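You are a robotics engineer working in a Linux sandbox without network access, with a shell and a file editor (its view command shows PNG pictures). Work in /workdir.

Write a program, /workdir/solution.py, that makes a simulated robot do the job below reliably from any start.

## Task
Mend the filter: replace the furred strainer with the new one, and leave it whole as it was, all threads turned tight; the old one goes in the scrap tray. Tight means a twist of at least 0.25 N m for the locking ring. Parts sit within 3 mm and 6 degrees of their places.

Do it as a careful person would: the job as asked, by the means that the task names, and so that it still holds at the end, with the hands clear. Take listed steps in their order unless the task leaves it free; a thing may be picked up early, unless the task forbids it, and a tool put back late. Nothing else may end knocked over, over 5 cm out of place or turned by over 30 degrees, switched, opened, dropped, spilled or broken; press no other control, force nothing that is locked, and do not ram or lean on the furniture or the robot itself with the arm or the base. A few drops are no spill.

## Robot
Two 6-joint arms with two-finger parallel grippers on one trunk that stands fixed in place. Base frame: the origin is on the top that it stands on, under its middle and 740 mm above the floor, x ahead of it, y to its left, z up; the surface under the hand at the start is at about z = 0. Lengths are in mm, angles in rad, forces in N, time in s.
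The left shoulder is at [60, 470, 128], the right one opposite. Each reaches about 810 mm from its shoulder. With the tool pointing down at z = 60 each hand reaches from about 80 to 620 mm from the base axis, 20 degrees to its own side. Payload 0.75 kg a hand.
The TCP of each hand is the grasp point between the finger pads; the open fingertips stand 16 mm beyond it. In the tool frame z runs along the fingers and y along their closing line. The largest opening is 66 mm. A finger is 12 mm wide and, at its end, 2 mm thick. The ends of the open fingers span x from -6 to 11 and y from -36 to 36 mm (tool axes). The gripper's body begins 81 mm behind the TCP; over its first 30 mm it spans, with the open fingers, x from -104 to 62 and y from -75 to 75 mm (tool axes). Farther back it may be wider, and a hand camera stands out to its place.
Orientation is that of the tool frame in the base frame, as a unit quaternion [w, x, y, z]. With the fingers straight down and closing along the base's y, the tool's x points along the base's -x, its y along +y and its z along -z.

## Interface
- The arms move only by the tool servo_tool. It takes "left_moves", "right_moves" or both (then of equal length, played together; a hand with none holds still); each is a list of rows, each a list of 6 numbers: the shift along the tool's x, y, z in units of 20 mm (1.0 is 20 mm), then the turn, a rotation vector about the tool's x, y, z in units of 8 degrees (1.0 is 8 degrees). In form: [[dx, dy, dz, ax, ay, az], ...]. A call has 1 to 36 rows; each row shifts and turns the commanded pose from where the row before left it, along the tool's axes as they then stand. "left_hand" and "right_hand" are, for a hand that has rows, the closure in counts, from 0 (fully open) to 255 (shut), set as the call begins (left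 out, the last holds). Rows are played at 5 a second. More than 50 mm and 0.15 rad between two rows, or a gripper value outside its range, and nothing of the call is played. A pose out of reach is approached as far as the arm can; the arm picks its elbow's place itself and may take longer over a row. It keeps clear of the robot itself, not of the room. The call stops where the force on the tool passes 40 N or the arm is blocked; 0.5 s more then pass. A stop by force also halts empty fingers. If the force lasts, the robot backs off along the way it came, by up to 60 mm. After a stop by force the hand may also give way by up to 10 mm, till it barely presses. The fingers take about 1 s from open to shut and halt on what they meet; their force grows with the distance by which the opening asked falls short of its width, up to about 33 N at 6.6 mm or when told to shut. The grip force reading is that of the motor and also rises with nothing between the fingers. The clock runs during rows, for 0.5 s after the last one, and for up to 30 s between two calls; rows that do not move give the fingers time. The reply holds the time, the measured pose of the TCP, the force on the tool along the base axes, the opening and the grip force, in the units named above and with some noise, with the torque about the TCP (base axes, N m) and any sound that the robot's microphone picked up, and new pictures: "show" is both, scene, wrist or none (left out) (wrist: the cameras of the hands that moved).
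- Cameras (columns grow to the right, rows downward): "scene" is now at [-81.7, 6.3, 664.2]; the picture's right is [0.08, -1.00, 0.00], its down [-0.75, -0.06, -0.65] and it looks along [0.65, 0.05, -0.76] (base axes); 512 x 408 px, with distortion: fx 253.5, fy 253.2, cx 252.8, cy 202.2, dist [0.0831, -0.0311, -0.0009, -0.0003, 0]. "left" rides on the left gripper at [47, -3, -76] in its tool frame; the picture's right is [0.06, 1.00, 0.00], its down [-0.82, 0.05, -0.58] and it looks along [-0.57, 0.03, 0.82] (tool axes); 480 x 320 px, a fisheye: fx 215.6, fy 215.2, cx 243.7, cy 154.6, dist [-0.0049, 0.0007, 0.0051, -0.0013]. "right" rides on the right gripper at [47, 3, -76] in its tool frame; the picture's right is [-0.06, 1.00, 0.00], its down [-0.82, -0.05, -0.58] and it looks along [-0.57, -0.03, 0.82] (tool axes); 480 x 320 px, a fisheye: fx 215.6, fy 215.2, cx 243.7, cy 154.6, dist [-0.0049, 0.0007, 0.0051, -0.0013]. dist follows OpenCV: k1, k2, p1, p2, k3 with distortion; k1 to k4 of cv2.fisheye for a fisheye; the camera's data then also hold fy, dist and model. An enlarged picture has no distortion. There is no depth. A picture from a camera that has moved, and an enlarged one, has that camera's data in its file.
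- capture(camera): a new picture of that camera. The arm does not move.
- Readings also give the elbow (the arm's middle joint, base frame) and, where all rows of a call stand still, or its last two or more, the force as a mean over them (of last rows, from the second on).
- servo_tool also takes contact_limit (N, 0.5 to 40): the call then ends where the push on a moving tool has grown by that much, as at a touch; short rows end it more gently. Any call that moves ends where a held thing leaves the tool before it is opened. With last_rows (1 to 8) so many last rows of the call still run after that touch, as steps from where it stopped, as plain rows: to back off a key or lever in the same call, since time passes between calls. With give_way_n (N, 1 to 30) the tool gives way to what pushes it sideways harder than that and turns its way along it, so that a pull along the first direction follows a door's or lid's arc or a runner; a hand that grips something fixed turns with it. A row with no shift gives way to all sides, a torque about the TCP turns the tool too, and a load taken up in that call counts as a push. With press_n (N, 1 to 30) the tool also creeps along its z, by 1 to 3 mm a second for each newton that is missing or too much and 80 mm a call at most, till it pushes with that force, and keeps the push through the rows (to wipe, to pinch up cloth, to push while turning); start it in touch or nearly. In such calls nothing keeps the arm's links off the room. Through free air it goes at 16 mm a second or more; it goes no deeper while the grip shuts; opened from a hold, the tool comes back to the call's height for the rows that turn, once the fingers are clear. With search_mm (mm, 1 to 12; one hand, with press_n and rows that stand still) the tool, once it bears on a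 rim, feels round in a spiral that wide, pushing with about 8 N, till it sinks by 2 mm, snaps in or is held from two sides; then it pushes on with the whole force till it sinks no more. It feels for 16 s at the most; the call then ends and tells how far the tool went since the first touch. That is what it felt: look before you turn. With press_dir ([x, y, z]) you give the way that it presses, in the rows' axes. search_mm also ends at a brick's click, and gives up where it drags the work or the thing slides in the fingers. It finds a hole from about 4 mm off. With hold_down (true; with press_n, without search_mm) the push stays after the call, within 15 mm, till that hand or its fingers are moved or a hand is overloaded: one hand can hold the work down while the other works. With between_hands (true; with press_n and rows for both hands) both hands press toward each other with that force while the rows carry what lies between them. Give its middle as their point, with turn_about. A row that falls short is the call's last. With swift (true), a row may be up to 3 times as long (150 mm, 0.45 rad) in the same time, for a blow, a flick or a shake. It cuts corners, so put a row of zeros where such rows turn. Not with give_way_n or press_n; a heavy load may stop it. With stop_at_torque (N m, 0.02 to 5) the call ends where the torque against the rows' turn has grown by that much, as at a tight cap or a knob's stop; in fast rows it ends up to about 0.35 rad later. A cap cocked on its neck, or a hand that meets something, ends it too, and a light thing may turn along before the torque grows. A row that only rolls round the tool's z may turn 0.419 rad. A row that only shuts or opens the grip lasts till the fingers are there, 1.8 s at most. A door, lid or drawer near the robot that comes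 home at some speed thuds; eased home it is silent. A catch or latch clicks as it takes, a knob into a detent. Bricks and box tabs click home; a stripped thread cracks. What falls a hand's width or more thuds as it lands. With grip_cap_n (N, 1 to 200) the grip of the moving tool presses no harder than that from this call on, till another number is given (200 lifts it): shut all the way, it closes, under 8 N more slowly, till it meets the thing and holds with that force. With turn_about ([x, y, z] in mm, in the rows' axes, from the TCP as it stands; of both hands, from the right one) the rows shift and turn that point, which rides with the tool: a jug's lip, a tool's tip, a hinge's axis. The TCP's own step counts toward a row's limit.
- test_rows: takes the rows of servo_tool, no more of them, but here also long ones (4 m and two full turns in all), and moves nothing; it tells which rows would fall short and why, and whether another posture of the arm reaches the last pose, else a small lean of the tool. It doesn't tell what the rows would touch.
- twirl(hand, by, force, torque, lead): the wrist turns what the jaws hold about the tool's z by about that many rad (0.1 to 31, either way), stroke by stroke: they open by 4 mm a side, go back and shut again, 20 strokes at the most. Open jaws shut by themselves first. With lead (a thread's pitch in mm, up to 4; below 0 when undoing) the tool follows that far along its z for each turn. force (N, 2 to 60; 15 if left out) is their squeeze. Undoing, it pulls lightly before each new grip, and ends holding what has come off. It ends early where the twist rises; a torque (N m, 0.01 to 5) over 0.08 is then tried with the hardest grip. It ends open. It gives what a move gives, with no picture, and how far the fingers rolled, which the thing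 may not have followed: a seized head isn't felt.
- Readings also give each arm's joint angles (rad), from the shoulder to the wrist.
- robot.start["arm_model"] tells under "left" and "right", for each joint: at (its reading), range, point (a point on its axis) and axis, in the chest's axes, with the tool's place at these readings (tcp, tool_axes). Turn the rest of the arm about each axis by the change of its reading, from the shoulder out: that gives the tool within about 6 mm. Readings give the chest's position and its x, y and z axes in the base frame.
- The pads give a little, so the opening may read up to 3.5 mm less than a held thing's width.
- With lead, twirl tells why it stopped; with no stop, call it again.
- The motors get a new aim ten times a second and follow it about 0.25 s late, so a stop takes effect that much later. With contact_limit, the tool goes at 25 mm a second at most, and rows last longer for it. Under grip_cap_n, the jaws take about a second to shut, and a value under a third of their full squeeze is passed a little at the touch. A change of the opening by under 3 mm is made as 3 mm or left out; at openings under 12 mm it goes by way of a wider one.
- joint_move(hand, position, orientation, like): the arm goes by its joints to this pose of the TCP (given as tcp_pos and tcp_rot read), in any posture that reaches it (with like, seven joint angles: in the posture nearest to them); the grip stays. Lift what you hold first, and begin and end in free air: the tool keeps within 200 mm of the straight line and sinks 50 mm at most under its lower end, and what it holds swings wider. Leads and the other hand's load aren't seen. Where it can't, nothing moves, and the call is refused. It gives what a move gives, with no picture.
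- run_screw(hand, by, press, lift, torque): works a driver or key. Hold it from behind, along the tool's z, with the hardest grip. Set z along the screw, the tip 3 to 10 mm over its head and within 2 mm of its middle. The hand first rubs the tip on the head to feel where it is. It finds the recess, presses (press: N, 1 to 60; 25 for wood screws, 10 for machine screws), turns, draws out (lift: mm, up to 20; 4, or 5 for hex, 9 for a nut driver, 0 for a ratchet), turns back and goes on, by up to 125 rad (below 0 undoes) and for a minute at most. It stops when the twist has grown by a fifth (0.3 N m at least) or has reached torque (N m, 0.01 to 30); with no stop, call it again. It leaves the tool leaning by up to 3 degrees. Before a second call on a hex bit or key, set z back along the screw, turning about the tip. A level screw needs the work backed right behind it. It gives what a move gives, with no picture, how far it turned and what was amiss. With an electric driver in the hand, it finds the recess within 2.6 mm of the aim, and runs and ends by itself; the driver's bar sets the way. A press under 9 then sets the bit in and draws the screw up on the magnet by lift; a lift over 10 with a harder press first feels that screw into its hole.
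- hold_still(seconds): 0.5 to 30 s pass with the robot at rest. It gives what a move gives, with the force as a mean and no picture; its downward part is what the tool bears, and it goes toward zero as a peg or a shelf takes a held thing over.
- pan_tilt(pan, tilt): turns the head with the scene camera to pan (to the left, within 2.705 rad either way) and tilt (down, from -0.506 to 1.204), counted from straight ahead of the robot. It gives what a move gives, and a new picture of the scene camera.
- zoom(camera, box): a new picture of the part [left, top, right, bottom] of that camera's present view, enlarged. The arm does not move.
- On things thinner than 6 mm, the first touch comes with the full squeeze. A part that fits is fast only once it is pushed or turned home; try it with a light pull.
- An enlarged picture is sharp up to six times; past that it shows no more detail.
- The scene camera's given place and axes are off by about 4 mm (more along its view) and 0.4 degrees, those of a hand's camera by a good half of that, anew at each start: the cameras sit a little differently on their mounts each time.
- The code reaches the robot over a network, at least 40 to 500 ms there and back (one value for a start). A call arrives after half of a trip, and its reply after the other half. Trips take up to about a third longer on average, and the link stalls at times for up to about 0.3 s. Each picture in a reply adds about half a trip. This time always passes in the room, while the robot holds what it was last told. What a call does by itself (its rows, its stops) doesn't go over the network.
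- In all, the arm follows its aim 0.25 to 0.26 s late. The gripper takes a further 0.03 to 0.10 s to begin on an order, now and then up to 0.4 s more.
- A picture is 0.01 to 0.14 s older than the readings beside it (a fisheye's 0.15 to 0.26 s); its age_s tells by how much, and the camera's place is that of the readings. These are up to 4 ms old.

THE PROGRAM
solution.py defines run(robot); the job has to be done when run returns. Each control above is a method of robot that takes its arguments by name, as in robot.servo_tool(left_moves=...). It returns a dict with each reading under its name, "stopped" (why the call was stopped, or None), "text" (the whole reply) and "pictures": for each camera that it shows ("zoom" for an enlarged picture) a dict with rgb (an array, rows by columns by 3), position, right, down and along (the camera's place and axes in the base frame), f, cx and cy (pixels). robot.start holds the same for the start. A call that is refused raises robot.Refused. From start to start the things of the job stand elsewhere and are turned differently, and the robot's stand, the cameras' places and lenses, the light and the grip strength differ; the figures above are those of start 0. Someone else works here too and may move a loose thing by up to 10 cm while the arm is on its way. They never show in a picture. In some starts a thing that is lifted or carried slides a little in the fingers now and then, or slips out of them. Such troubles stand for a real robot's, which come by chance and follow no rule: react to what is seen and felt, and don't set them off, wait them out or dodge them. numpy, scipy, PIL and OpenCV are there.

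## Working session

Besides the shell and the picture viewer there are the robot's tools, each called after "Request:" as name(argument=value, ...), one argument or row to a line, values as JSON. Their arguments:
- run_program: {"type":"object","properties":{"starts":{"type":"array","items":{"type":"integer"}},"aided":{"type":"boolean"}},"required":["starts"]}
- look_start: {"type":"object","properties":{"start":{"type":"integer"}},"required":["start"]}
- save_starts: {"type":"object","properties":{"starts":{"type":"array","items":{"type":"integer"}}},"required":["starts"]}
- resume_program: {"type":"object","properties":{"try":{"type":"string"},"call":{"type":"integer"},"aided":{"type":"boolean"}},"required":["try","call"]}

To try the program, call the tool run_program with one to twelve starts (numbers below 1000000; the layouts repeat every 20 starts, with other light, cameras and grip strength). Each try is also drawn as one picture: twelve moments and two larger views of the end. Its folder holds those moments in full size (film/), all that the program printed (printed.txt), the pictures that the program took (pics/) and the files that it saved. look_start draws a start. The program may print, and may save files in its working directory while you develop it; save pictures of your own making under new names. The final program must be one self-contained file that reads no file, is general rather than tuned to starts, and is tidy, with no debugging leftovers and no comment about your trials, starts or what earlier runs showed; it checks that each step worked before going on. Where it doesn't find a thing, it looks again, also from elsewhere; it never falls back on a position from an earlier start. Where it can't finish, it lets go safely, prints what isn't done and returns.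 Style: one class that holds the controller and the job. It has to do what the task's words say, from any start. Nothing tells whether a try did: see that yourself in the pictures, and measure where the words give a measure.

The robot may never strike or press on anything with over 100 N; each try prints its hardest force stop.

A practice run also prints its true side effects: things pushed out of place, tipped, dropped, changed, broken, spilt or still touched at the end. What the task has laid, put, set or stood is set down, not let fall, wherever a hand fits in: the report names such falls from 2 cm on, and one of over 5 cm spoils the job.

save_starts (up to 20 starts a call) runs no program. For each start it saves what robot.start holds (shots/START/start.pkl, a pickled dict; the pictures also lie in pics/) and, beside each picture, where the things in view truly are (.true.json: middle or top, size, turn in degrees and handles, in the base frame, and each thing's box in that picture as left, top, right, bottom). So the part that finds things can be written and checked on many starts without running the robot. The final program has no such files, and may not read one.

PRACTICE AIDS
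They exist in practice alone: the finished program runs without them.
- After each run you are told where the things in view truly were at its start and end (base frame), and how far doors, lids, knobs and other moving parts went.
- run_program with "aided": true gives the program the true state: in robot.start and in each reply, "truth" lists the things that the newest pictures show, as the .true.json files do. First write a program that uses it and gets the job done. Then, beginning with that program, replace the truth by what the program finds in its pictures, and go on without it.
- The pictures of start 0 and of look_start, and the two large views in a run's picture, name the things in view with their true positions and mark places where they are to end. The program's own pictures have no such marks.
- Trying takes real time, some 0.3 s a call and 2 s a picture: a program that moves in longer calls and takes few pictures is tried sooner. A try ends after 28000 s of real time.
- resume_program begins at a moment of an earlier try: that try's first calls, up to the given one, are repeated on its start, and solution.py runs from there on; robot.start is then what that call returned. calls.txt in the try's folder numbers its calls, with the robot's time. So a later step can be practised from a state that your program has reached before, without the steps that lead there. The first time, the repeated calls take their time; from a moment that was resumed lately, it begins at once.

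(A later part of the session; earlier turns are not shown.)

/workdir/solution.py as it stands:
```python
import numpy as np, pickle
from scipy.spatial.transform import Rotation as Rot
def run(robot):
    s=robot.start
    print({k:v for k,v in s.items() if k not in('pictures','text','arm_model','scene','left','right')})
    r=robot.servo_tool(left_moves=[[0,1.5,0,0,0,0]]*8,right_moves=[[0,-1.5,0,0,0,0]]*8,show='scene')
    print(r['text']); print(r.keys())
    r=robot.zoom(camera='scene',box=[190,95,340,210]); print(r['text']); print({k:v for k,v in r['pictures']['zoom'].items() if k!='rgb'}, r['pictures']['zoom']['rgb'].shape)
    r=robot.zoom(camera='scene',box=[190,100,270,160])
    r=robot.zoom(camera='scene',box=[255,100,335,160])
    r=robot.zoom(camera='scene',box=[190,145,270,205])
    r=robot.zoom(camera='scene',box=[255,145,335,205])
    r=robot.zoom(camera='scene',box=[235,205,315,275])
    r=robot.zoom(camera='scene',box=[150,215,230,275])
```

View /tmp/a.png

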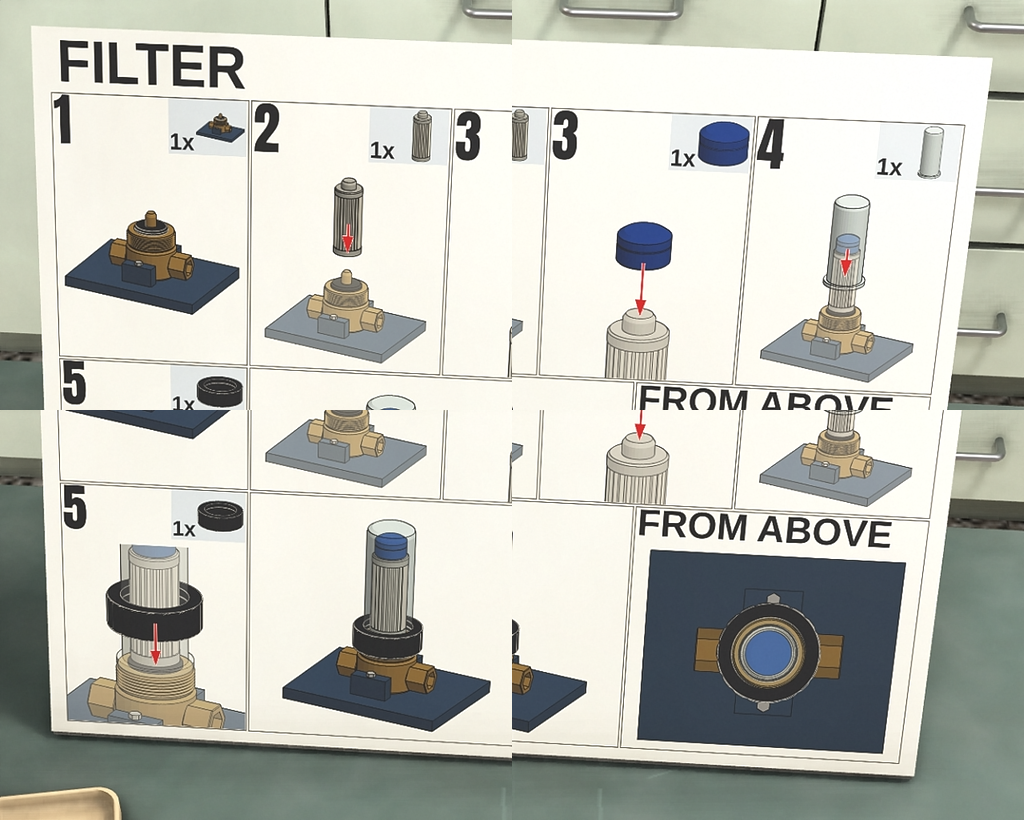

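View /tmp/b.png

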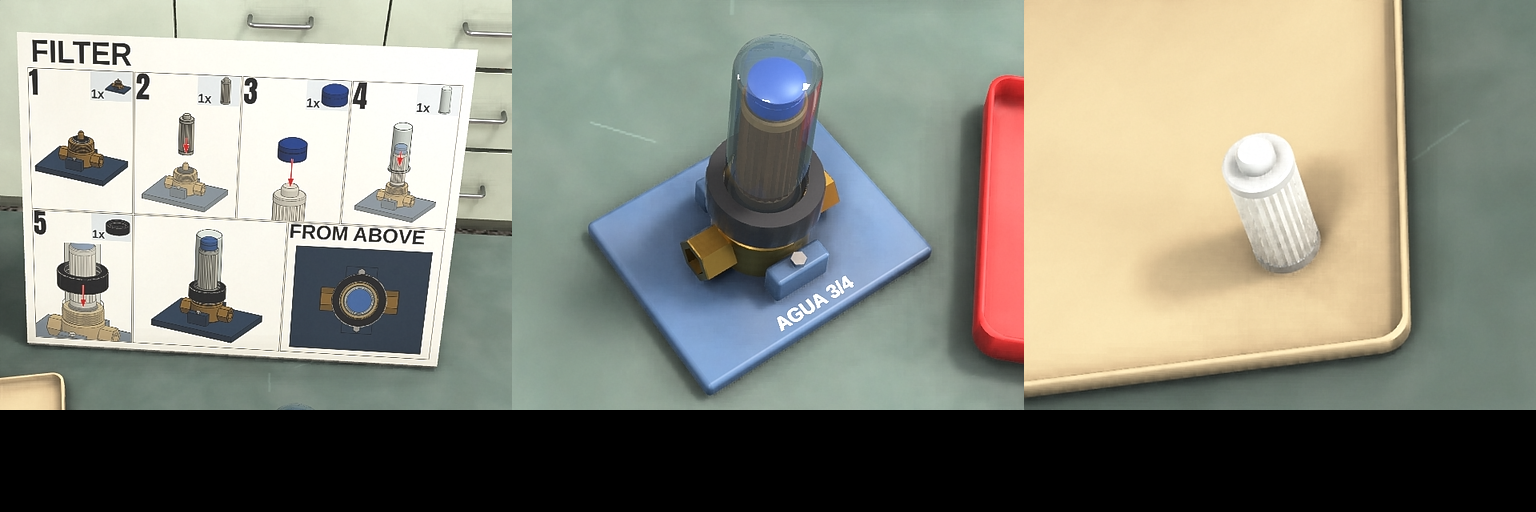

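```bash
mkdir -p /workdir/dev; cd /workdir; cat > dev/base.py <<'EOF'
import numpy as np, pickle, cv2, os
from scipy.spatial.transform import Rotation as Rot
np.set_printoptions(precision=2,suppress=True,linewidth=160)
def q2R(q): return Rot.from_quat([q[1],q[2],q[3],q[0]]).as_matrix()
def rv(v): return Rot.from_rotvec(v).as_matrix()
def lg(R): return Rot.from_matrix(R).as_rotvec()
DOWN=np.diag([-1.,1,-1])
def orient(yaw,tilt=0.,roll=0.):
    # yaw: heading of the way the tool leans to; tilt from vertical
    return rv([0,0,yaw])@rv([0,-tilt,0])@DOWN@rv([0,0,roll])
SH={'left':np.array([60,470,128.]),'right':np.array([60,-470,128.])}
class Dev:
    def __init__(s,robot):
        s.robot=robot; s.r=robot.start; s.log=[]
        s.cmd={h:s.pose(h) for h in SH}
        s.truth={}
        s.note(s.r,'start')
    def note(s,r,what):
        s.r=r if 'left_tcp_pos' in r else s.r
        for t in r.get('truth',[]) or []: s.truth[t['name']]=t
        s.log.append((what,{k:v for k,v in r.items() if k not in('scene','left','right')},{h:(s.cmd[h][0].copy(),s.cmd[h][1].copy()) for h in SH}))
        return r
    def save(s): pickle.dump(s.log,open('log.pkl','wb'))
    def pose(s,h): return np.array(s.r[h+'_tcp_pos'],float),q2R(s.r[h+'_tcp_rot'])
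    def call(s,name,**k):
        r=getattr(s.robot,name)(**k); return s.note(r,(name,k))
    def rows(s,h,p,R,step=25.,astep=.12,n=None):
        p0,R0=s.cmd[h]; w=lg(R0.T@R)
        if n is None: n=max(1,int(np.ceil(max(np.linalg.norm(p-p0)/step,np.linalg.norm(w)/astep))))
        out=[]
        for i in range(n):
            Ri=R0@rv(w*i/n)
            out.append(list(Ri.T@(p-p0)/n/20)+list(w/n/np.radians(8)))
        return [[float(x) for x in o] for o in out]
    def go(s,h,p,R=None,step=25.,grip=None,still=0,n=None,**k):
        p=np.array(p,float)
        if R is None: R=s.cmd[h][1]
        rows=s.rows(h,p,R,step,n=n)+[[0.]*6]*still
        s.cmd[h]=(p,R)
        while rows:
            a={h+'_moves':rows[:36]}; rows=rows[36:]
            if grip is not None: a[h+'_hand']=grip
            r=s.call('servo_tool',**a,**k)
            if r['stopped']:
                print('STOP',r['stopped']); s.cmd[h]=s.pose(h); break
        return r
    def rep(s,h,tag=''):
        p,R=s.pose(h); pc,Rc=s.cmd[h]
        print(tag,h,'t',s.r['clock'],'p',p,'err',p-pc,'rot',np.degrees(lg(R@Rc.T)),'F',s.r[h+'_contact_force'],'M',s.r[h+'_moment'],'open',s.r[h+'_opening'],s.r[h+'_finger_force'])
    def tr(s,*names):
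        for t in s.r.get('truth',[]):
            if any(n in t['name'] for n in names): print('    T',t['name'],t.get('centre'),'yaw',t.get('yaw'),'tilt',t.get('tilt'),t.get('foot_top_z'))
EOF
cat > dev/e1.py <<'EOF'
def run(robot):
    print(os.getcwd())
    d=Dev(robot)
    c=np.array(d.truth['filter bowl']['centre'][:2])
    h='right'
    for i in range(3):
        d.go(h,d.cmd[h][0],still=1); d.rep(h,'zero')
    d.go('left',[250,330,250],DOWN); d.rep('left')
    yaw=np.arctan2(c[1]+470,c[0]-60)
    R=orient(yaw)
    d.go(h,[c[0]-20,c[1]-40,220],R,show='both'); d.rep(h)
    d.go(h,[c[0],c[1],200],R,show='both'); d.rep(h)
    for i in range(3):
        d.go(h,d.cmd[h][0],still=1); d.rep(h,'zero')
    for i in range(8):
        d.go(h,d.cmd[h][0]+[1,0,0],still=1); d.rep(h,'+x')
    for i in range(8):
        d.go(h,d.cmd[h][0]+[-1,0,0],still=1); d.rep(h,'-x')
    for i in range(8):
        d.go(h,d.cmd[h][0]+[0,0,1],still=1); d.rep(h,'+z')
    for i in range(8):
        d.go(h,d.cmd[h][0]+[0,0,-1],still=1); d.rep(h,'-z')
    d.call('zoom',camera='right',box=[120,0,360,200])
    d.call('zoom',camera='scene',box=[200,100,380,280])
    # side view by left hand
    d.go('left',[c[0]-40,c[1]+200,130],orient(-1.3,np.radians(50)),show='both'); d.rep('left')
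    d.call('zoom',camera='left',box=[160,40,340,220])
    d.save()
EOF
cat dev/base.py dev/e1.py > solution.py
```

```text
(no output)
```

Request:
run_program(
  starts=[0],
  aided=true,
)

```text
start 0: the program ran to its end; ended at 62 s after 45 calls; force stops 0; side effects: none; picture: runs/003_start0/film.png
truly, at the start (base frame, mm): inlet filter head middle [314.0, -22.0, 36.0], turned -52.0 degrees; new strainer middle [278.0, 219.0, 43.0], turned -78.0 degrees; centring cap middle [314.0, -22.0, 136.0], turned -52.0 degrees; filter bowl middle [314.0, -22.0, 103.0], turned -52.0 degrees; locking ring middle [314.0, -22.0, 54.0], turned -52.0 degrees; furred strainer middle [314.0, -22.0, 97.0], turned -52.0 degrees; scrap top [329.0, -214.0, 4.0], turned -96.0 degrees; scrap tray middle [329.0, -214.0, 13.0], turned -96.0 degrees; cartridge tray middle [325.0, 285.0, 7.0], turned -78.0 degrees; filter leaflet middle [605.0, 40.0, 133.0], turned -90.0 degrees
truly, at the end (base frame, mm): inlet filter head middle [314.0, -22.0, 36.0], turned -52.0 degrees; new strainer middle [278.0, 219.0, 43.0], turned -78.0 degrees; centring cap middle [314.0, -22.0, 136.0], turned -52.0 degrees; filter bowl middle [314.0, -22.0, 103.0], turned -52.0 degrees; locking ring middle [314.0, -22.0, 54.0], turned -52.0 degrees; furred strainer middle [314.0, -22.0, 97.0], turned -52.0 degrees; scrap top [329.0, -214.0, 4.0], turned -96.0 degrees; cartridge tray middle [325.0, 285.0, 7.0], turned -78.0 degrees; scrap tray middle [329.0, -214.0, 13.0], turned -96.0 degrees; filter leaflet middle [605.0, 40.0, 133.0], turned -90.0 degrees
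04] open 65.9 0.0
-x right t 35.9 p [319.1 -21.1 190.4] err [ 5.1  0.9 -9.6] rot [-1.    0.35 -0.35] F [3.5, 5.3, 1.2] M [0.03, -0.03, 0.02] open 65.9 0.0
+z right t 37.2 p [319.1 -21.  191.5] err [ 5.1  1.  -9.5] rot [-0.84  0.31 -0.35] F [4.6, 7.9, 2.5] M [0.01, -0.01, 0.07] open 65.9 0.0
+z right t 38.5 p [318.  -22.5 191.8] err [  4.   -0.5 -10.2] rot [-1.21  0.49 -0.19] F [0.1, -0.3, -1.7] M [0.03, -0.02, 0.03] open 65.9 0.1
+z right t 39.8 p [317.7 -22.6 193.7] err [ 3.7 -0.6 -9.3] rot [-1.21  0.49 -0.19] F [-1.0, -2.7, -2.4] M [0.03, 0.0, 0.06] open 65.9 0.0
+z right t 41.2 p [317.4 -23.1 194.7] err [ 3.4 -1.1 -9.3] rot [-1.37  0.53 -0.19] F [-1.4, -3.4, -3.4] M [0.0, -0.03, 0.04] open 65.9 0.1
+z right t 42.5 p [317.2 -23.3 195.2] err [ 3.2 -1.3 -9.8] rot [-1.37  0.53 -0.19] F [-1.9, -3.3, -2.1] M [0.06, -0.04, 0.03] open 65.9 0.0
+z right t 43.8 p [316.9 -23.  197.9] err [ 2.9 -1.  -8.1] rot [-1.    0.35 -0.35] F [-2.0, -4.7, -2.4] M [0.02, -0.05, 0.01] open 65.9 0.1
+z right t 45.0 p [316.8 -23.3 199.5] err [ 2.8 -1.3 -7.5] rot [-1.    0.35 -0.19] F [-2.2, -3.8, -2.6] M [0.06, -0.05, 0.05] open 65.9 0.1
+z right t 46.3 p [317.1 -22.8 204.5] err [ 3.1 -0.8 -3.5] rot [-0.63  0.17 -0.19] F [-3.9, -6.5, -3.6] M [0.03, -0.01, 0.04] open 65.9 0.0
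-z right t 47.8 p [317.2 -22.1 204.7] err [ 3.2 -0.1 -2.3] rot [-0.41  0.02 -0.19] F [0.0, -1.2, 0.0] M [-0.03, 0.04, 0.02] open 65.9 0.0
-z right t 49.1 p [317.5 -21.3 203. ] err [ 3.5  0.7 -3. ] rot [-0.35 -0.07 -0.19] F [3.3, 5.4, 2.6] M [-0.07, 0.02, 0.03] open 65.9 0.0
-z right t 50.4 p [317.4 -21.4 202.9] err [ 3.4  0.6 -2.1] rot [-0.41  0.02 -0.19] F [1.1, 1.8, 0.8] M [-0.05, 0.03, 0.01] open 65.9 0.0
-z right t 51.6 p [317.5 -20.9 201.8] err [ 3.5  1.1 -2.2] rot [-0.35 -0.07 -0.29] F [2.7, 4.1, 2.6] M [-0.01, 0.01, 0.04] open 65.9 0.0
-z right t 52.9 p [317.7 -20.8 198.6] err [ 3.7  1.2 -4.4] rot [-0.57  0.07 -0.19] F [4.2, 5.8, 2.5] M [-0.01, -0.03, -0.01] open 65.9 0.0
-z right t 54.2 p [317.6 -20.7 198.1] err [ 3.6  1.3 -3.9] rot [-0.57  0.07 -0.19] F [4.0, 5.8, 1.3] M [-0.05, 0.0, 0.02] open 65.9 0.1
-z right t 55.5 p [317.5 -20.5 195.5] err [ 3.5  1.5 -5.5] rot [-0.63  0.17 -0.19] F [4.0, 6.8, 2.8] M [-0.05, 0.0, 0.04] open 65.9 0.0
-z right t 56.8 p [317.4 -20.3 193.7] err [ 3.4  1.7 -6.3] rot [-0.73  0.11 -0.19] F [3.5, 6.4, 2.8] M [0.01, 0.0, 0.04] open 65.9 0.0
 left t 61.4 p [273.5 176.4 135.3] err [-0.5 -1.6  5.3] rot [-0.43 -0.73 -0.4 ] F [0.0, -0.3, 2.3] M [0.0, -0.03, 0.02] open 65.9 0.1
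```

```bash
cd /workdir; cut -c1-150 runs/003_start0/printed.txt | head -30; ls runs/003_start0 runs/003_start0/pics | tr '\n' ' '; cat > dev/mont.py <<'EOF'
import sys
from PIL import Image, ImageDraw
def mont(fs,out,cols=3,scale=1.0):
    ims=[Image.open(f).convert('RGB') for f in fs]
    ims=[i.resize((int(i.width*scale),int(i.height*scale)),Image.LANCZOS) if scale!=1 else i for i in ims]
    w=max(i.width for i in ims);h=max(i.height for i in ims)
    cols=min(cols,len(ims))
    W=Image.new('RGB',(w*cols,h*((len(ims)+cols-1)//cols)))
    for k,(i,f) in enumerate(zip(ims,fs)):
        W.paste(i,(w*(k%cols),h*(k//cols)))
        ImageDraw.Draw(W).text((w*(k%cols)+3,h*(k//cols)+3),f.split('/')[-1][:-4],fill=(255,255,0),stroke_width=1,stroke_fill=(0,0,0))
    W.save(out)
if __name__=='__main__':
    mont(sys.argv[4:],sys.argv[1],int(sys.argv[2]),float(sys.argv[3]))
EOF
python3 dev/mont.py /tmp/a.png 3 1 $(ls runs/003_start0/pics/*.png | grep -v 000_)
```

```text
/workdir/runs/003_start0
zero right t 1.2 p [ 310.1 -170.1  293.1] err [0.4 0.5 0. ] rot [ 0.23 -0.11 -0.  ] F [0.3, 0.0, 0.4] M [0.06, -0.07, 0.0] open 65.9 0.1
zero right t 2.5 p [ 310.1 -170.2  293.1] err [0.4 0.4 0. ] rot [ 0.11 -0.11  0.  ] F [0.9, 0.3, -0.1] M [0.04, -0.03, 0.02] open 65.9 0.1
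zero right t 3.8 p [ 310.1 -170.2  293.1] err [0.4 0.4 0. ] rot [ 0.11 -0.11  0.  ] F [0.4, 0.8, 0.1] M [0.01, -0.03, -0.02] open 65.9 0.0
 left t 6.5 p [250.1 328.3 250.5] err [ 0.1 -1.7  0.5] rot [-0.23  0.23  0.  ] F [2.0, -3.1, 2.4] M [0.05, 0.03, 0.04] open 65.9 0.1
 right t 9.2 p [295.9 -65.4 219.3] err [ 1.9 -3.4 -0.7] rot [-0.63  0.17 -0.86] F [-3.5, -5.5, -3.3] M [-0.06, 0.0, -0.05] open 65.9 0.1
 right t 10.8 p [316.5 -24.6 200.4] err [ 2.5 -2.6  0.4] rot [-0.41  0.02 -0.55] F [-3.4, -7.1, -2.4] M [-0.01, -0.05, -0.02] open 65.9 0.0
zero right t 12.5 p [317.  -23.9 200.9] err [ 3.  -1.9  0.9] rot [-0.35 -0.07 -0.45] F [-4.5, -7.8, -3.4] M [0.03, -0.02, 0.0] open 65.9 0.1
zero right t 13.7 p [316.9 -23.7 201. ] err [ 2.9 -1.7  1. ] rot [-0.35 -0.07 -0.45] F [-3.4, -6.1, -2.9] M [0.03, -0.03, 0.0] open 65.9 0.1
zero right t 15.0 p [316.9 -23.6 201. ] err [ 2.9 -1.6  1. ] rot [-0.26 -0.02 -0.45] F [-3.3, -5.7, -3.0] M [0.02, -0.05, 0.01] open 65.9 0.1
+x right t 16.3 p [317.2 -23.2 200.8] err [ 2.2 -1.2  0.8] rot [-0.35 -0.07 -0.45] F [-5.1, -7.5, -3.8] M [0.04, -0.02, -0.03] open 65.9 0.1
+x right t 17.6 p [317.2 -23.  200.9] err [ 1.2 -1.   0.9] rot [-0.35 -0.07 -0.45] F [-2.5, -3.7, -1.1] M [-0.04, 0.0, -0.04] open 65.9 0.0
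+x right t 18.8 p [317.3 -22.9 200.9] err [ 0.3 -0.9  0.9] rot [-0.35 -0.07 -0.45] F [-3.5, -5.4, -2.1] M [-0.05, 0.03, -0.03] open 65.9 0.0
+x right t 20.1 p [317.7 -22.1 199.7] err [-0.3 -0.1 -0.3] rot [-0.35 -0.07 -0.35] F [-3.9, -6.7, -2.6] M [0.0, -0.03, -0.07] open 65.9 0.1
+x right t 21.5 p [318.1 -21.6 199.6] err [-0.9  0.4 -0.4] rot [-0.35 -0.07 -0.19] F [-5.0, -7.6, -3.6] M [0.07, -0.03, -0.07] open 65.9 0.1
+x right t 22.8 p [318.3 -21.5 199.9] err [-1.7  0.5 -0.1] rot [-0.35 -0.07 -0.19] F [-3.9, -6.0, -2.8] M [-0.03, 0.03, -0.02] open 65.9 0.1
+x right t 24.1 p [318.7 -21.4 199.5] err [-2.3  0.6 -0.5] rot [-0.41  0.02 -0.19] F [-4.9, -8.0, -2.2] M [0.03, 0.0, -0.04] open 65.9 0.0
+x right t 25.4 p [320.  -21.3 200.2] err [-2.   0.7  0.2] rot [-0.41  0.02 -0.19] F [-4.0, -5.5, -1.8] M [-0.04, 0.03, -0.05] open 65.9 0.1
-x right t 26.7 p [320.5 -20.8 200.1] err [-0.5  1.2  0.1] rot [-0.26 -0.02 -0.19] F [0.6, 0.1, 0.5] M [-0.05, 0.05, 0.0] open 65.9 0.0
-x right t 28.0 p [320.5 -20.8 200. ] err [0.5 1.2 0. ] rot [-0.26 -0.02 -0.19] F [-0.2, -0.3, 0.3] M [-0.07, 0.02, -0.01] open 65.9 0.0
-x right t 29.4 p [320.9 -20.  199.6] err [ 1.9  2.  -0.4] rot [-0.2  -0.12 -0.19] F [2.0, 3.8, 2.2] M [-0.05, 0.0, 0.01] open 65.9 0.1
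-x right t 30.8 p [320.6 -20.4 195.9] err [ 2.6  1.6 -4.1] rot [-0.41  0.02 -0.19] F [4.6, 5.5, 2.3] M [-0.05, 0.04, -0.02] open 65.9 0.1
-x right t 32.0 p [320.5 -20.7 195.3] err [ 3.5  1.3 -4.7] rot [-0.57  0.07 -0.19] F [3.4, 6.2, 2.2] M [-0.07, 0.02, 0.04] open 65.9 0.1
-x right t 33.3 p [320.2 -21.2 194.2] err [ 4.2  0.8 -5.8] rot [-0.73  0.11 -0.29] F [4.9, 5.8, 3.1] M [-0.05, 0.07, 0.04] open 65.9 0.1
-x right t 34.5 p [320.  -21.3 191.3] err [ 5.   0.7 -8.7] rot [-1.    0.35 -0.35] F [4.9, 7.4, 3.5] M [-0.03, 0.02, 0.04] open 65.9 0.0
-x right t 35.9 p [319.1 -21.1 190.4] err [ 5.1  0.9 -9.6] rot [-1.    0.35 -0.35] F [3.5, 5.3, 1.2] M [0.03, -0.03, 0.02] open 65.9 0.0
+z right t 37.2 p [319.1 -21.  191.5] err [ 5.1  1.  -9.5] rot [-0.84  0.31 -0.35] F [4.6, 7.9, 2.5] M [0.01, -0.01, 0.07] open 65.9 0.0
+z right t 38.5 p [318.  -22.5 191.8] err [  4.   -0.5 -10.2] rot [-1.21  0.49 -0.19] F [0.1, -0.3, -1.7] M [0.03, -0.02, 0.03] open 65.9 0.1
+z right t 39.8 p [317.7 -22.6 193.7] err [ 3.7 -0.6 -9.3] rot [-1.21  0.49 -0.19] F [-1.0, -2.7, -2.4] M [0.03, 0.0, 0.06] open 65.9 0.0
+z right t 41.2 p [317.4 -23.1 194.7] err [ 3.4 -1.1 -9.3] rot [-1.37  0.53 -0.19] F [-1.4, -3.4, -3.4] M [0.0, -0.03, 0.04] open 65.9 0.1
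runs/003_start0: calls.txt film film.png log.pkl pics printed.txt solution.py  runs/003_start0/pics: 000_left.json 000_left.png 000_right.json 000_right.png 000_scene.json 000_scene.png 006_right.json 006_right.png 006_scene.json 006_scene.png 007_right.json 007_right.png 007_scene.json 007_scene.png 051_zoom.json 051_zoom.png 052_zoom.json 052_zoom.png 053_left.json 053_left.png 053_scene.json 053_scene.png 054_zoom.json 054_zoom.png 
```

View /tmp/a.png

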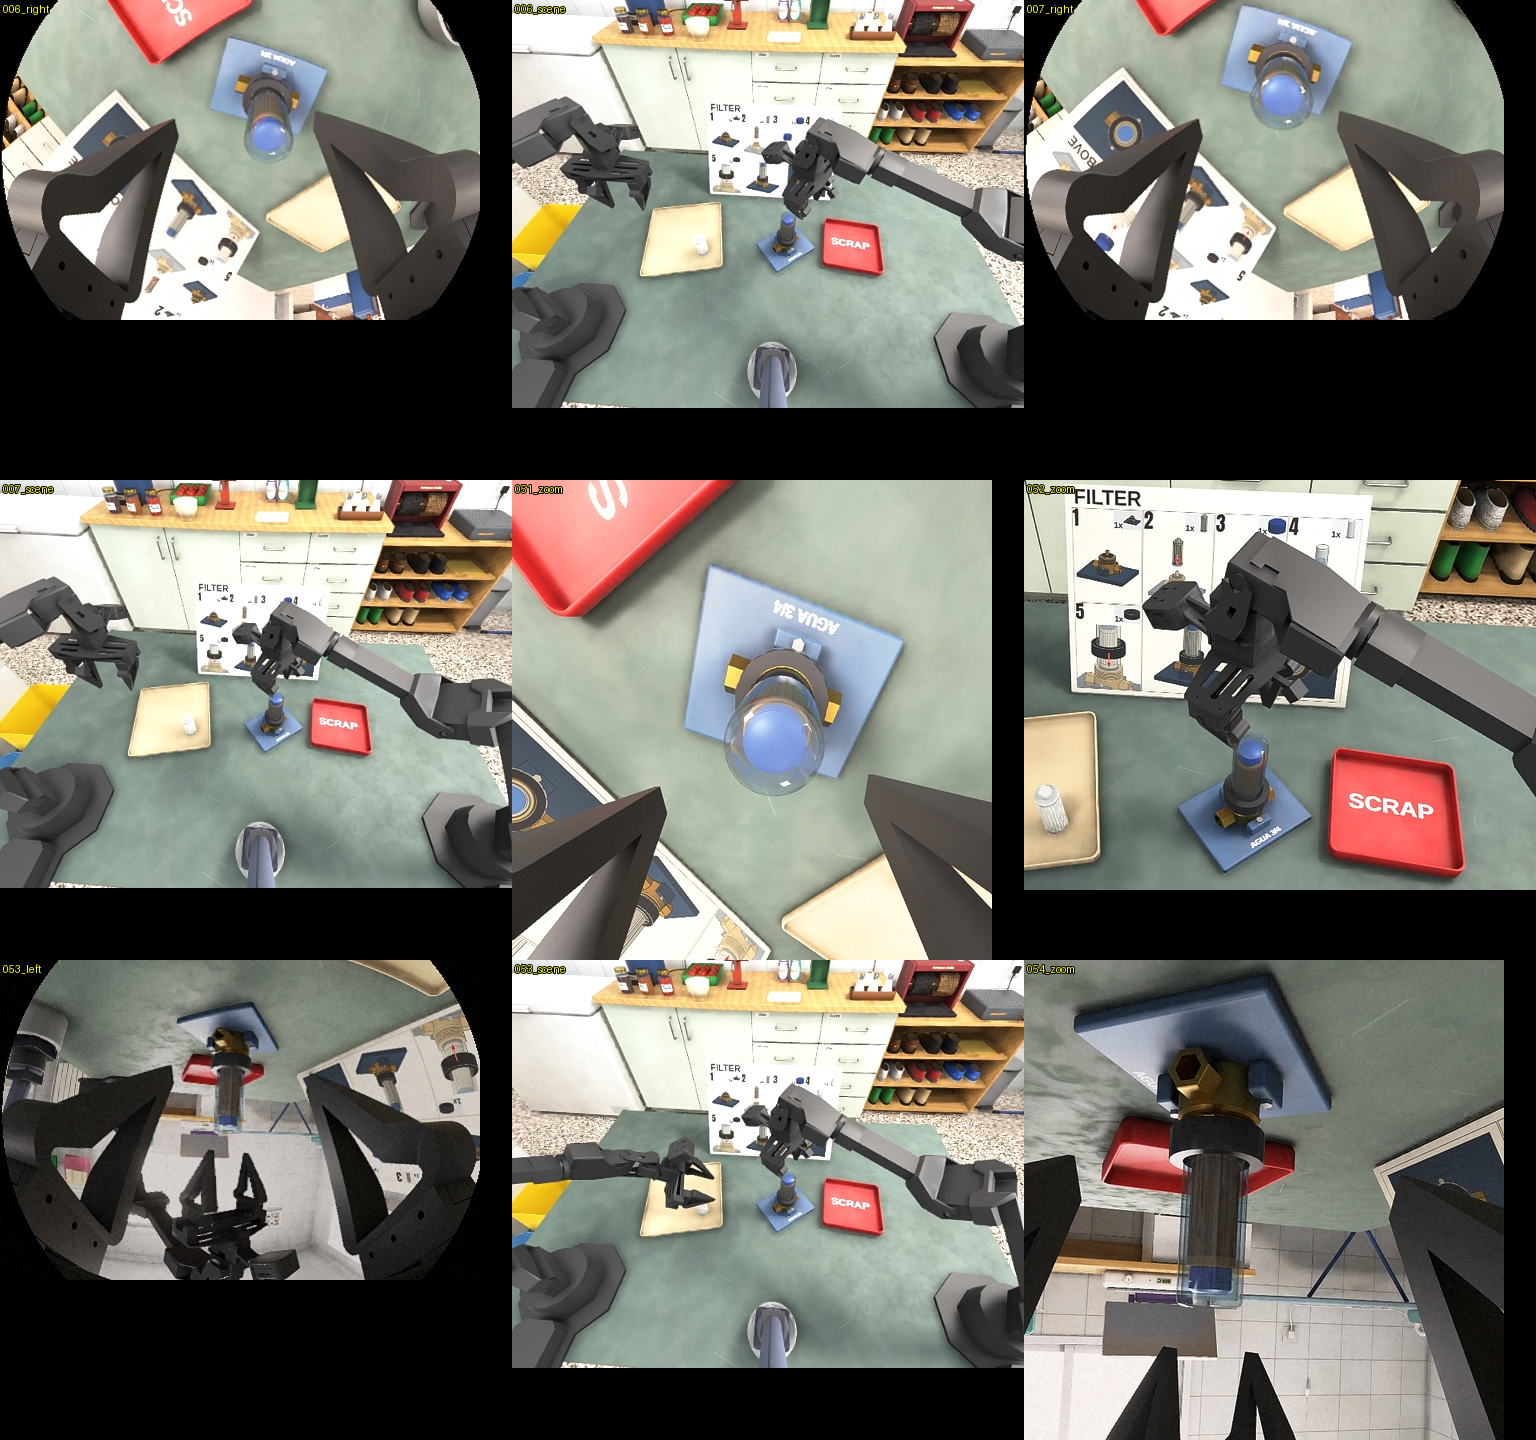

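```bash
cd /workdir; cat > dev/kin.py <<'EOF'
import numpy as np
from scipy.spatial.transform import Rotation as Rot
J=[0,1,3,4,5,6]
def _rot(a,t):
    K=np.array([[0,-a[2],a[1]],[a[2],0,-a[0]],[-a[1],a[0],0]])
    return np.eye(3)+np.sin(t)*K+(1-np.cos(t))*K@K
class Kin:
    def __init__(s,start,h):
        m=start['arm_model'][h]; c=np.array(start['chest position']); A=np.array(start['chest axes']).T
        s.at=np.array(m['at'])[J]; s.rng=np.array(m['range'])[J]
        s.pt=np.array(m['point'])[J]@A.T+c
        ax=np.array(m['axis'])[J]@A.T; s.ax=ax/np.linalg.norm(ax,axis=1)[:,None]
        s.tcp=A@np.array(m['tcp'])+c
        s.R=Rot.from_matrix(A@np.array(m['tool_axes']).T).as_matrix()
    def fk(s,q,jac=False):
        R=np.eye(3);t=np.zeros(3);P=[];A=[]
        for i in range(6):
            P.append(R@s.pt[i]+t);A.append(R@s.ax[i])
            Ri=_rot(s.ax[i],q[i]-s.at[i]); t=t+R@(s.pt[i]-Ri@s.pt[i]); R=R@Ri
        p=R@s.tcp+t; Rt=R@s.R
        if not jac: return p,Rt
        A=np.array(A);P=np.array(P)
        return p,Rt,np.vstack([np.cross(A,p-P).T,A.T])
    def ik(s,p,R,q0):
        q=np.array(q0,float)
        W=np.array([1,1,1,200,200,200.])
        for i in range(60):
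            pp,RR,Jm=s.fk(q,True)
            e=np.r_[p-pp,Rot.from_matrix(R@RR.T).as_rotvec()]*W
            if np.linalg.norm(e)<1e-3: break
            Jw=Jm*W[:,None]
            dq=np.linalg.solve(Jw.T@Jw+np.eye(6)*(1+np.linalg.norm(e)),Jw.T@e)
            q=np.clip(q+dq*min(1,.4/np.abs(dq).max()),s.rng[:,0],s.rng[:,1])
        return q,np.linalg.norm(e)
EOF
cat > /tmp/a.py <<'EOF'
import sys; sys.path.insert(0,'dev')
from base import *; from kin import *
L=pickle.load(open('runs/003_start0/log.pkl','rb'))
h='right'
K=Kin(L[0][1],h)
for w,r,c in L:
    if h+'_joint angles' not in r: continue
    q=np.array(r[h+'_joint angles'])[J]
    p=np.array(r[h+'_tcp_pos']);R=q2R(r[h+'_tcp_rot'])
    qc,e=K.ik(*c[h],q); qm,e2=K.ik(p,R,q)
    print(r['clock'],'qc',np.round(qc*1000),'err',np.round((q-qc)*1000),'fkerr',K.fk(q)[0]-p,r[h+'_contact_force'])
EOF
python3 /tmp/a.py
```

```text
0.0 qc [ 875.  153. 1157.    3. 1855.  869.] err [-1.  1.  0. -1. -1.  0.] fkerr [ 0.49 -0.03 -0.49] [-0.5, 0.1, -0.8]
1.2 qc [ 875.  153. 1157.    3. 1855.  869.] err [-1.  1.  0. -1. -5.  0.] fkerr [ 0.6   0.09 -0.51] [0.3, 0.0, 0.4]
2.5 qc [ 875.  153. 1157.    3. 1855.  869.] err [-1.  1.  0. -1. -5.  0.] fkerr [ 0.6   0.19 -0.51] [0.9, 0.3, -0.1]
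3.8 qc [ 875.  153. 1157.    3. 1855.  869.] err [-1. -1.  0. -1. -5.  0.] fkerr [ 0.39 -0.07  0.28] [0.4, 0.8, 0.1]
6.5 qc [ 875.  153. 1157.    3. 1855.  869.] err [-1. -1.  0. -1. -5.  0.] fkerr [ 0.49 -0.07  0.28] [-0.5, -0.1, 0.1]
9.2 qc [1050.  406. 1032.    0. 1704.   -6.] err [-5. -1.  5. -3.  6.  9.] fkerr [-0.27  0.15 -0.31] [-3.5, -5.5, -3.3]
10.8 qc [1055.  613.  753.    0. 1776.   -1.] err [-6.  3. -4. -3.  9.  3.] fkerr [ 0.21 -0.2  -0.45] [-3.4, -7.1, -2.4]
12.5 qc [1055.  613.  753.    0. 1776.   -1.] err [ -6.   7. -13.  -3.  13.   3.] fkerr [ 0.07 -0.27 -0.37] [-4.5, -7.8, -3.4]
13.7 qc [1055.  613.  753.    0. 1776.   -1.] err [ -4.   7. -15.  -3.  13.   3.] fkerr [-0.58  0.28  0.11] [-3.4, -6.1, -2.9]
15.0 qc [1055.  613.  753.    0. 1776.   -1.] err [ -4.   7. -15.  -3.  13.   3.] fkerr [-0.58  0.18  0.11] [-3.3, -5.7, -3.0]
16.3 qc [1053.  616.  748.    0. 1778.   -2.] err [ -2.   9. -15.  -3.  14.   4.] fkerr [-0.66  0.17 -0.8 ] [-5.1, -7.5, -3.8]
17.6 qc [1052.  619.  743.    0. 1780.   -4.] err [ -1.   6. -12.  -3.  12.   6.] fkerr [-0.53  0.21 -0.32] [-2.5, -3.7, -1.1]
18.8 qc [1050.  622.  737.    0. 1782.   -6.] err [ 1.  3. -7. -3. 10.  8.] fkerr [-0.56  0.22 -0.03] [-3.5, -5.4, -2.1]
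20.1 qc [1048.  626.  732.    0. 1785.   -7.] err [ 3.  4. -6. -3.  7.  7.] fkerr [-0.51  0.21 -0.24] [-3.9, -6.7, -2.6]
21.5 qc [1047.  629.  726.    0. 1787.   -9.] err [ 4.  5. -7. -3.  9.  7.] fkerr [-0.69  0.09 -0.16] [-5.0, -7.6, -3.6]
22.8 qc [1045.  632.  721.    0. 1790.  -11.] err [ 6.  2. -4. -3.  6.  8.] fkerr [-0.76  0.22  0.12] [-3.9, -6.0, -2.8]
24.1 qc [1043.  635.  715.    0. 1792.  -12.] err [ 6.  2. -1. -3.  6.  7.] fkerr [-0.15 -0.21 -0.15] [-4.9, -8.0, -2.2]
25.4 qc [1042.  638.  709.    0. 1795.  -14.] err [ 5.  6. -9. -3. 10.  7.] fkerr [-0.07  0.02 -0.39] [-4.0, -5.5, -1.8]
26.7 qc [1043.  635.  715.    0. 1792.  -12.] err [  4.   9. -17.  -3.  11.   5.] fkerr [-0.24  0.09  0.29] [0.6, 0.1, 0.5]
28.0 qc [1045.  632.  721.    0. 1790.  -11.] err [  2.  12. -23.  -3.  13.   4.] fkerr [-0.24  0.09  0.39] [-0.2, -0.3, 0.3]
29.4 qc [1047.  629.  726.    0. 1787.   -9.] err [  0.  15. -26.  -3.  12.   2.] fkerr [-0.37 -0.25  0.2 ] [2.0, 3.8, 2.2]
30.8 qc [1048.  626.  732.    0. 1785.   -7.] err [ -1.  20. -20.  -3.   7.   0.] fkerr [-0.11  0.09 -0.65] [4.6, 5.5, 2.3]
32.0 qc [1050.  622.  737.    0. 1782.   -6.] err [ -3.  22. -21.  -3.  10.  -1.] fkerr [-0.35 -0.2  -0.17] [3.4, 6.2, 2.2]
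33.3 qc [1052.  619.  743.    0. 1780.   -4.] err [ -5.  25. -24.  -3.  11.  -1.] fkerr [-0.16  0.11  0.05] [4.9, 5.8, 3.1]
34.5 qc [1053.  616.  748.    0. 1778.   -2.] err [ -6.  28. -18.  -3.   7.  -1.] fkerr [-0.12 -0.08 -0.27] [4.9, 7.4, 3.5]
35.9 qc [1055.  613.  753.    0. 1776.   -1.] err [ -6.  31. -20.  -3.   8.  -1.] fkerr [-0.23  0.05 -0.24] [3.5, 5.3, 1.2]
37.2 qc [1055.  615.  748.    0. 1780.   -1.] err [ -6.  27. -15.  -3.   4.  -1.] fkerr [-0.3  -0.16 -0.31] [4.6, 7.9, 2.5]
38.5 qc [1055.  616.  742.    0. 1784.   -1.] err [-6. 25. -7. -3.  7. -1.] fkerr [-0.07 -0.17 -0.64] [0.1, -0.3, -1.7]
39.8 qc [1055.  617.  736.    0. 1789.   -1.] err [-6. 24. -8. -3.  9. -1.] fkerr [ 0.03 -0.43 -0.48] [-1.0, -2.7, -2.4]
41.2 qc [1055.  619.  730.    0. 1793.   -1.] err [-4. 22. -4. -3.  8. -1.] fkerr [-0.73  0.31 -0.89] [-1.4, -3.4, -3.4]
42.5 qc [1055.  620.  724.    0. 1798.   -1.] err [-4. 19. -0. -3.  5. -1.] fkerr [-0.65  0.28  0.23] [-1.9, -3.3, -2.1]
43.8 qc [1055.  622.  718.    0. 1802.   -1.] err [-4. 17. -2. -3.  6. -1.] fkerr [-0.31  0.07 -0.14] [-2.0, -4.7, -2.4]
45.0 qc [1055.  623.  712.    0. 1807.   -1.] err [-4. 16. -2. -3.  6. -1.] fkerr [-0.3   0.2   0.02] [-2.2, -3.8, -2.6]
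46.3 qc [1055.  625.  706.    0. 1812.   -1.] err [ -4.  14. -11.  -3.   8.  -1.] fkerr [-0.32  0.2  -0.63] [-3.9, -6.5, -3.6]
47.8 qc [1055.  623.  712.    0. 1807.   -1.] err [ -4.  16. -19.  -3.  12.  -1.] fkerr [-0.19 -0.1  -0.25] [0.0, -1.2, 0.0]
49.1 qc [1055.  622.  718.    0. 1802.   -1.] err [ -4.  17. -20.  -3.   8.  -1.] fkerr [ 0.08  0.1  -0.02] [3.3, 5.4, 2.6]
50.4 qc [1055.  620.  724.    0. 1798.   -1.] err [ -4.  19. -24.  -3.  12.   1.] fkerr [ 0.05 -0.03 -0.5 ] [1.1, 1.8, 0.8]
51.6 qc [1055.  619.  730.    0. 1793.   -1.] err [ -4.  20. -27.  -3.  13.   1.] fkerr [ 0.15 -0.18 -0.27] [2.7, 4.1, 2.6]
52.9 qc [1055.  617.  736.    0. 1789.   -1.] err [ -4.  22. -22.  -3.  10.   1.] fkerr [-0.08 -0.34 -0.29] [4.2, 5.8, 2.5]
54.2 qc [1055.  616.  742.    0. 1784.   -1.] err [ -3.  23. -26.  -3.  14.   1.] fkerr [-0.46 -0.24 -0.37] [4.0, 5.8, 1.3]
55.5 qc [1055.  615.  748.    0. 1780.   -1.] err [ -3.  24. -24.  -3.  11.   1.] fkerr [-0.21 -0.18 -0.11] [4.0, 6.8, 2.8]
56.8 qc [1055.  613.  753.    0. 1776.   -1.] err [ -3.  26. -22.  -3.   8.   1.] fkerr [ 0.1  -0.01 -0.37] [3.5, 6.4, 2.8]
61.4 qc [1055.  613.  753.    0. 1776.   -1.] err [ -3.  24. -20.  -3.   8.   1.] fkerr [ 0.2  -0.27  0.08] [2.4, 5.7, 1.3]
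```

```bash
cd /workdir; cat > dev/e2.py <<'EOF'
def run(robot):
    d=Dev(robot)
    c=np.array(d.truth['filter bowl']['centre'][:2])
    h='right'
    d.go('left',[250,330,250],DOWN); d.rep('left')
    yaw=np.arctan2(c[1]+470,c[0]-60)
    d.go(h,[250,-330,250],DOWN,show='scene')
    d.call('zoom',camera='scene',box=[233,205,318,275])
    for roll in (0,1.2,2.4,-1.2,-2.4):
        d.go(h,[c[0],c[1],195],orient(yaw,0,roll),show='wrist',still=2); d.rep(h)
        d.call('zoom',camera='right',box=[160,0,330,170])
    u=np.array([np.cos(yaw),np.sin(yaw),0]); c3=np.r_[c,0]
    d.go(h,c3-70*u+[0,0,200],orient(yaw,0,0))
    for tilt,back,z in ((20,60,150),(45,60,120),(65,45,100)):
        d.go(h,c3-back*u+[0,0,z],orient(yaw,np.radians(tilt),0),show='wrist',still=2); d.rep(h)
        d.call('zoom',camera='right',box=[140,0,340,200])
    d.call('zoom',camera='right',box=[195,20,285,110])
    d.call('zoom',camera='right',box=[195,100,285,190])
    d.save()
EOF
cat dev/base.py dev/e2.py > solution.py
```

```text
(no output)
```

Request:
run_program(
  starts=[0],
  aided=true,
)

```text
start 0: the program ran to its end; ended at 36 s after 22 calls; force stops 0; side effects: none; picture: runs/004_start0/film.png
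truly, at the start (base frame, mm): inlet filter head middle [314.0, -22.0, 36.0], turned -52.0 degrees; new strainer middle [278.0, 219.0, 43.0], turned -78.0 degrees; centring cap middle [314.0, -22.0, 136.0], turned -52.0 degrees; filter bowl middle [314.0, -22.0, 103.0], turned -52.0 degrees; locking ring middle [314.0, -22.0, 54.0], turned -52.0 degrees; furred strainer middle [314.0, -22.0, 97.0], turned -52.0 degrees; scrap top [329.0, -214.0, 4.0], turned -96.0 degrees; scrap tray middle [329.0, -214.0, 13.0], turned -96.0 degrees; cartridge tray middle [325.0, 285.0, 7.0], turned -78.0 degrees; filter leaflet middle [605.0, 40.0, 133.0], turned -90.0 degrees
truly, at the end (base frame, mm): inlet filter head middle [314.0, -22.0, 36.0], turned -52.0 degrees; new strainer middle [278.0, 219.0, 43.0], turned -78.0 degrees; centring cap middle [314.0, -22.0, 136.0], turned -52.0 degrees; filter bowl middle [314.0, -22.0, 103.0], turned -52.0 degrees; locking ring middle [314.0, -22.0, 54.0], turned -52.0 degrees; furred strainer middle [314.0, -22.0, 97.0], turned -52.0 degrees; scrap top [329.0, -214.0, 4.0], turned -96.0 degrees; scrap tray middle [329.0, -214.0, 13.0], turned -96.0 degrees; cartridge tray middle [325.0, 285.0, 7.0], turned -78.0 degrees; filter leaflet middle [605.0, 40.0, 133.0], turned -90.0 degrees
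 left t 2.6 p [250.3 327.7 250.8] err [ 0.3 -2.3  0.8] rot [-0.34  0.    0.  ] F [1.5, -2.0, 2.2] M [0.03, 0.02, 0.08] open 65.9 0.1
 right t 9.6 p [316.  -24.  195.4] err [ 2.  -2.   0.4] rot [-0.47  0.12 -0.7 ] F [-4.2, -7.8, -2.6] M [0.09, 0.01, -0.06] open 65.9 0.0
 right t 13.7 p [316.2 -23.5 193.4] err [ 2.2 -1.5 -1.6] rot [-0.68  0.16  0.05] F [-3.6, -6.0, -3.7] M [0.02, -0.07, 0.04] open 65.9 0.0
 right t 17.7 p [317.2 -21.4 192.6] err [ 3.2  0.6 -2.4] rot [-0.14 -0.18 -0.03] F [3.2, 5.8, 1.9] M [-0.03, 0.06, 0.05] open 65.9 0.1
 right t 20.7 p [316.2 -22.4 193.8] err [ 2.2 -0.4 -1.2] rot [ -0.13   0.36 116.14] F [-1.0, -1.3, -0.9] M [0.06, 0.01, 0.1] open 65.9 0.0
 right t 24.6 p [316.1 -21.9 193.8] err [ 2.1  0.1 -1.2] rot [ -0.04   0.27 115.37] F [1.3, 2.6, 0.4] M [-0.03, 0.01, -0.04] open 65.9 0.1
 right t 29.9 p [350.6 -28.6 182. ] err [66.19 45.59 32.  ] rot [   9.81   18.84 -177.44] F [-1.0, -1.9, -0.7] M [0.06, 0.02, 0.11] open 65.9 0.0
 right t 31.7 p [351.1 -29.9 180.1] err [66.69 44.29 60.1 ] rot [  28.39   51.11 -169.05] F [-2.3, -4.0, -0.7] M [0.05, 0.0, 0.04] open 65.9 0.1
 right t 33.6 p [350.5 -30.1 179.6] err [58.69 31.05 79.6 ] rot [  41.73   75.86 -156.62] F [-2.2, -3.7, -1.4] M [0.02, -0.01, 0.09] open 65.9 0.0
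```

```bash
cd /workdir; ls runs/004_start0/pics/*.png | tr '\n' ' '; python3 dev/mont.py /tmp/a.png 2 1.5 $(ls runs/004_start0/pics/*zoom.png | head -4)
```

```text
runs/004_start0/pics/000_left.png runs/004_start0/pics/000_right.png runs/004_start0/pics/000_scene.png runs/004_start0/pics/002_scene.png runs/004_start0/pics/003_zoom.png runs/004_start0/pics/004_right.png runs/004_start0/pics/005_zoom.png runs/004_start0/pics/007_right.png runs/004_start0/pics/008_zoom.png runs/004_start0/pics/009_right.png runs/004_start0/pics/011_zoom.png runs/004_start0/pics/012_right.png runs/004_start0/pics/013_zoom.png runs/004_start0/pics/014_right.png runs/004_start0/pics/016_zoom.png runs/004_start0/pics/018_right.png runs/004_start0/pics/020_zoom.png runs/004_start0/pics/021_right.png runs/004_start0/pics/022_zoom.png runs/004_start0/pics/023_right.png runs/004_start0/pics/024_zoom.png runs/004_start0/pics/025_zoom.png runs/004_start0/pics/026_zoom.png 
```

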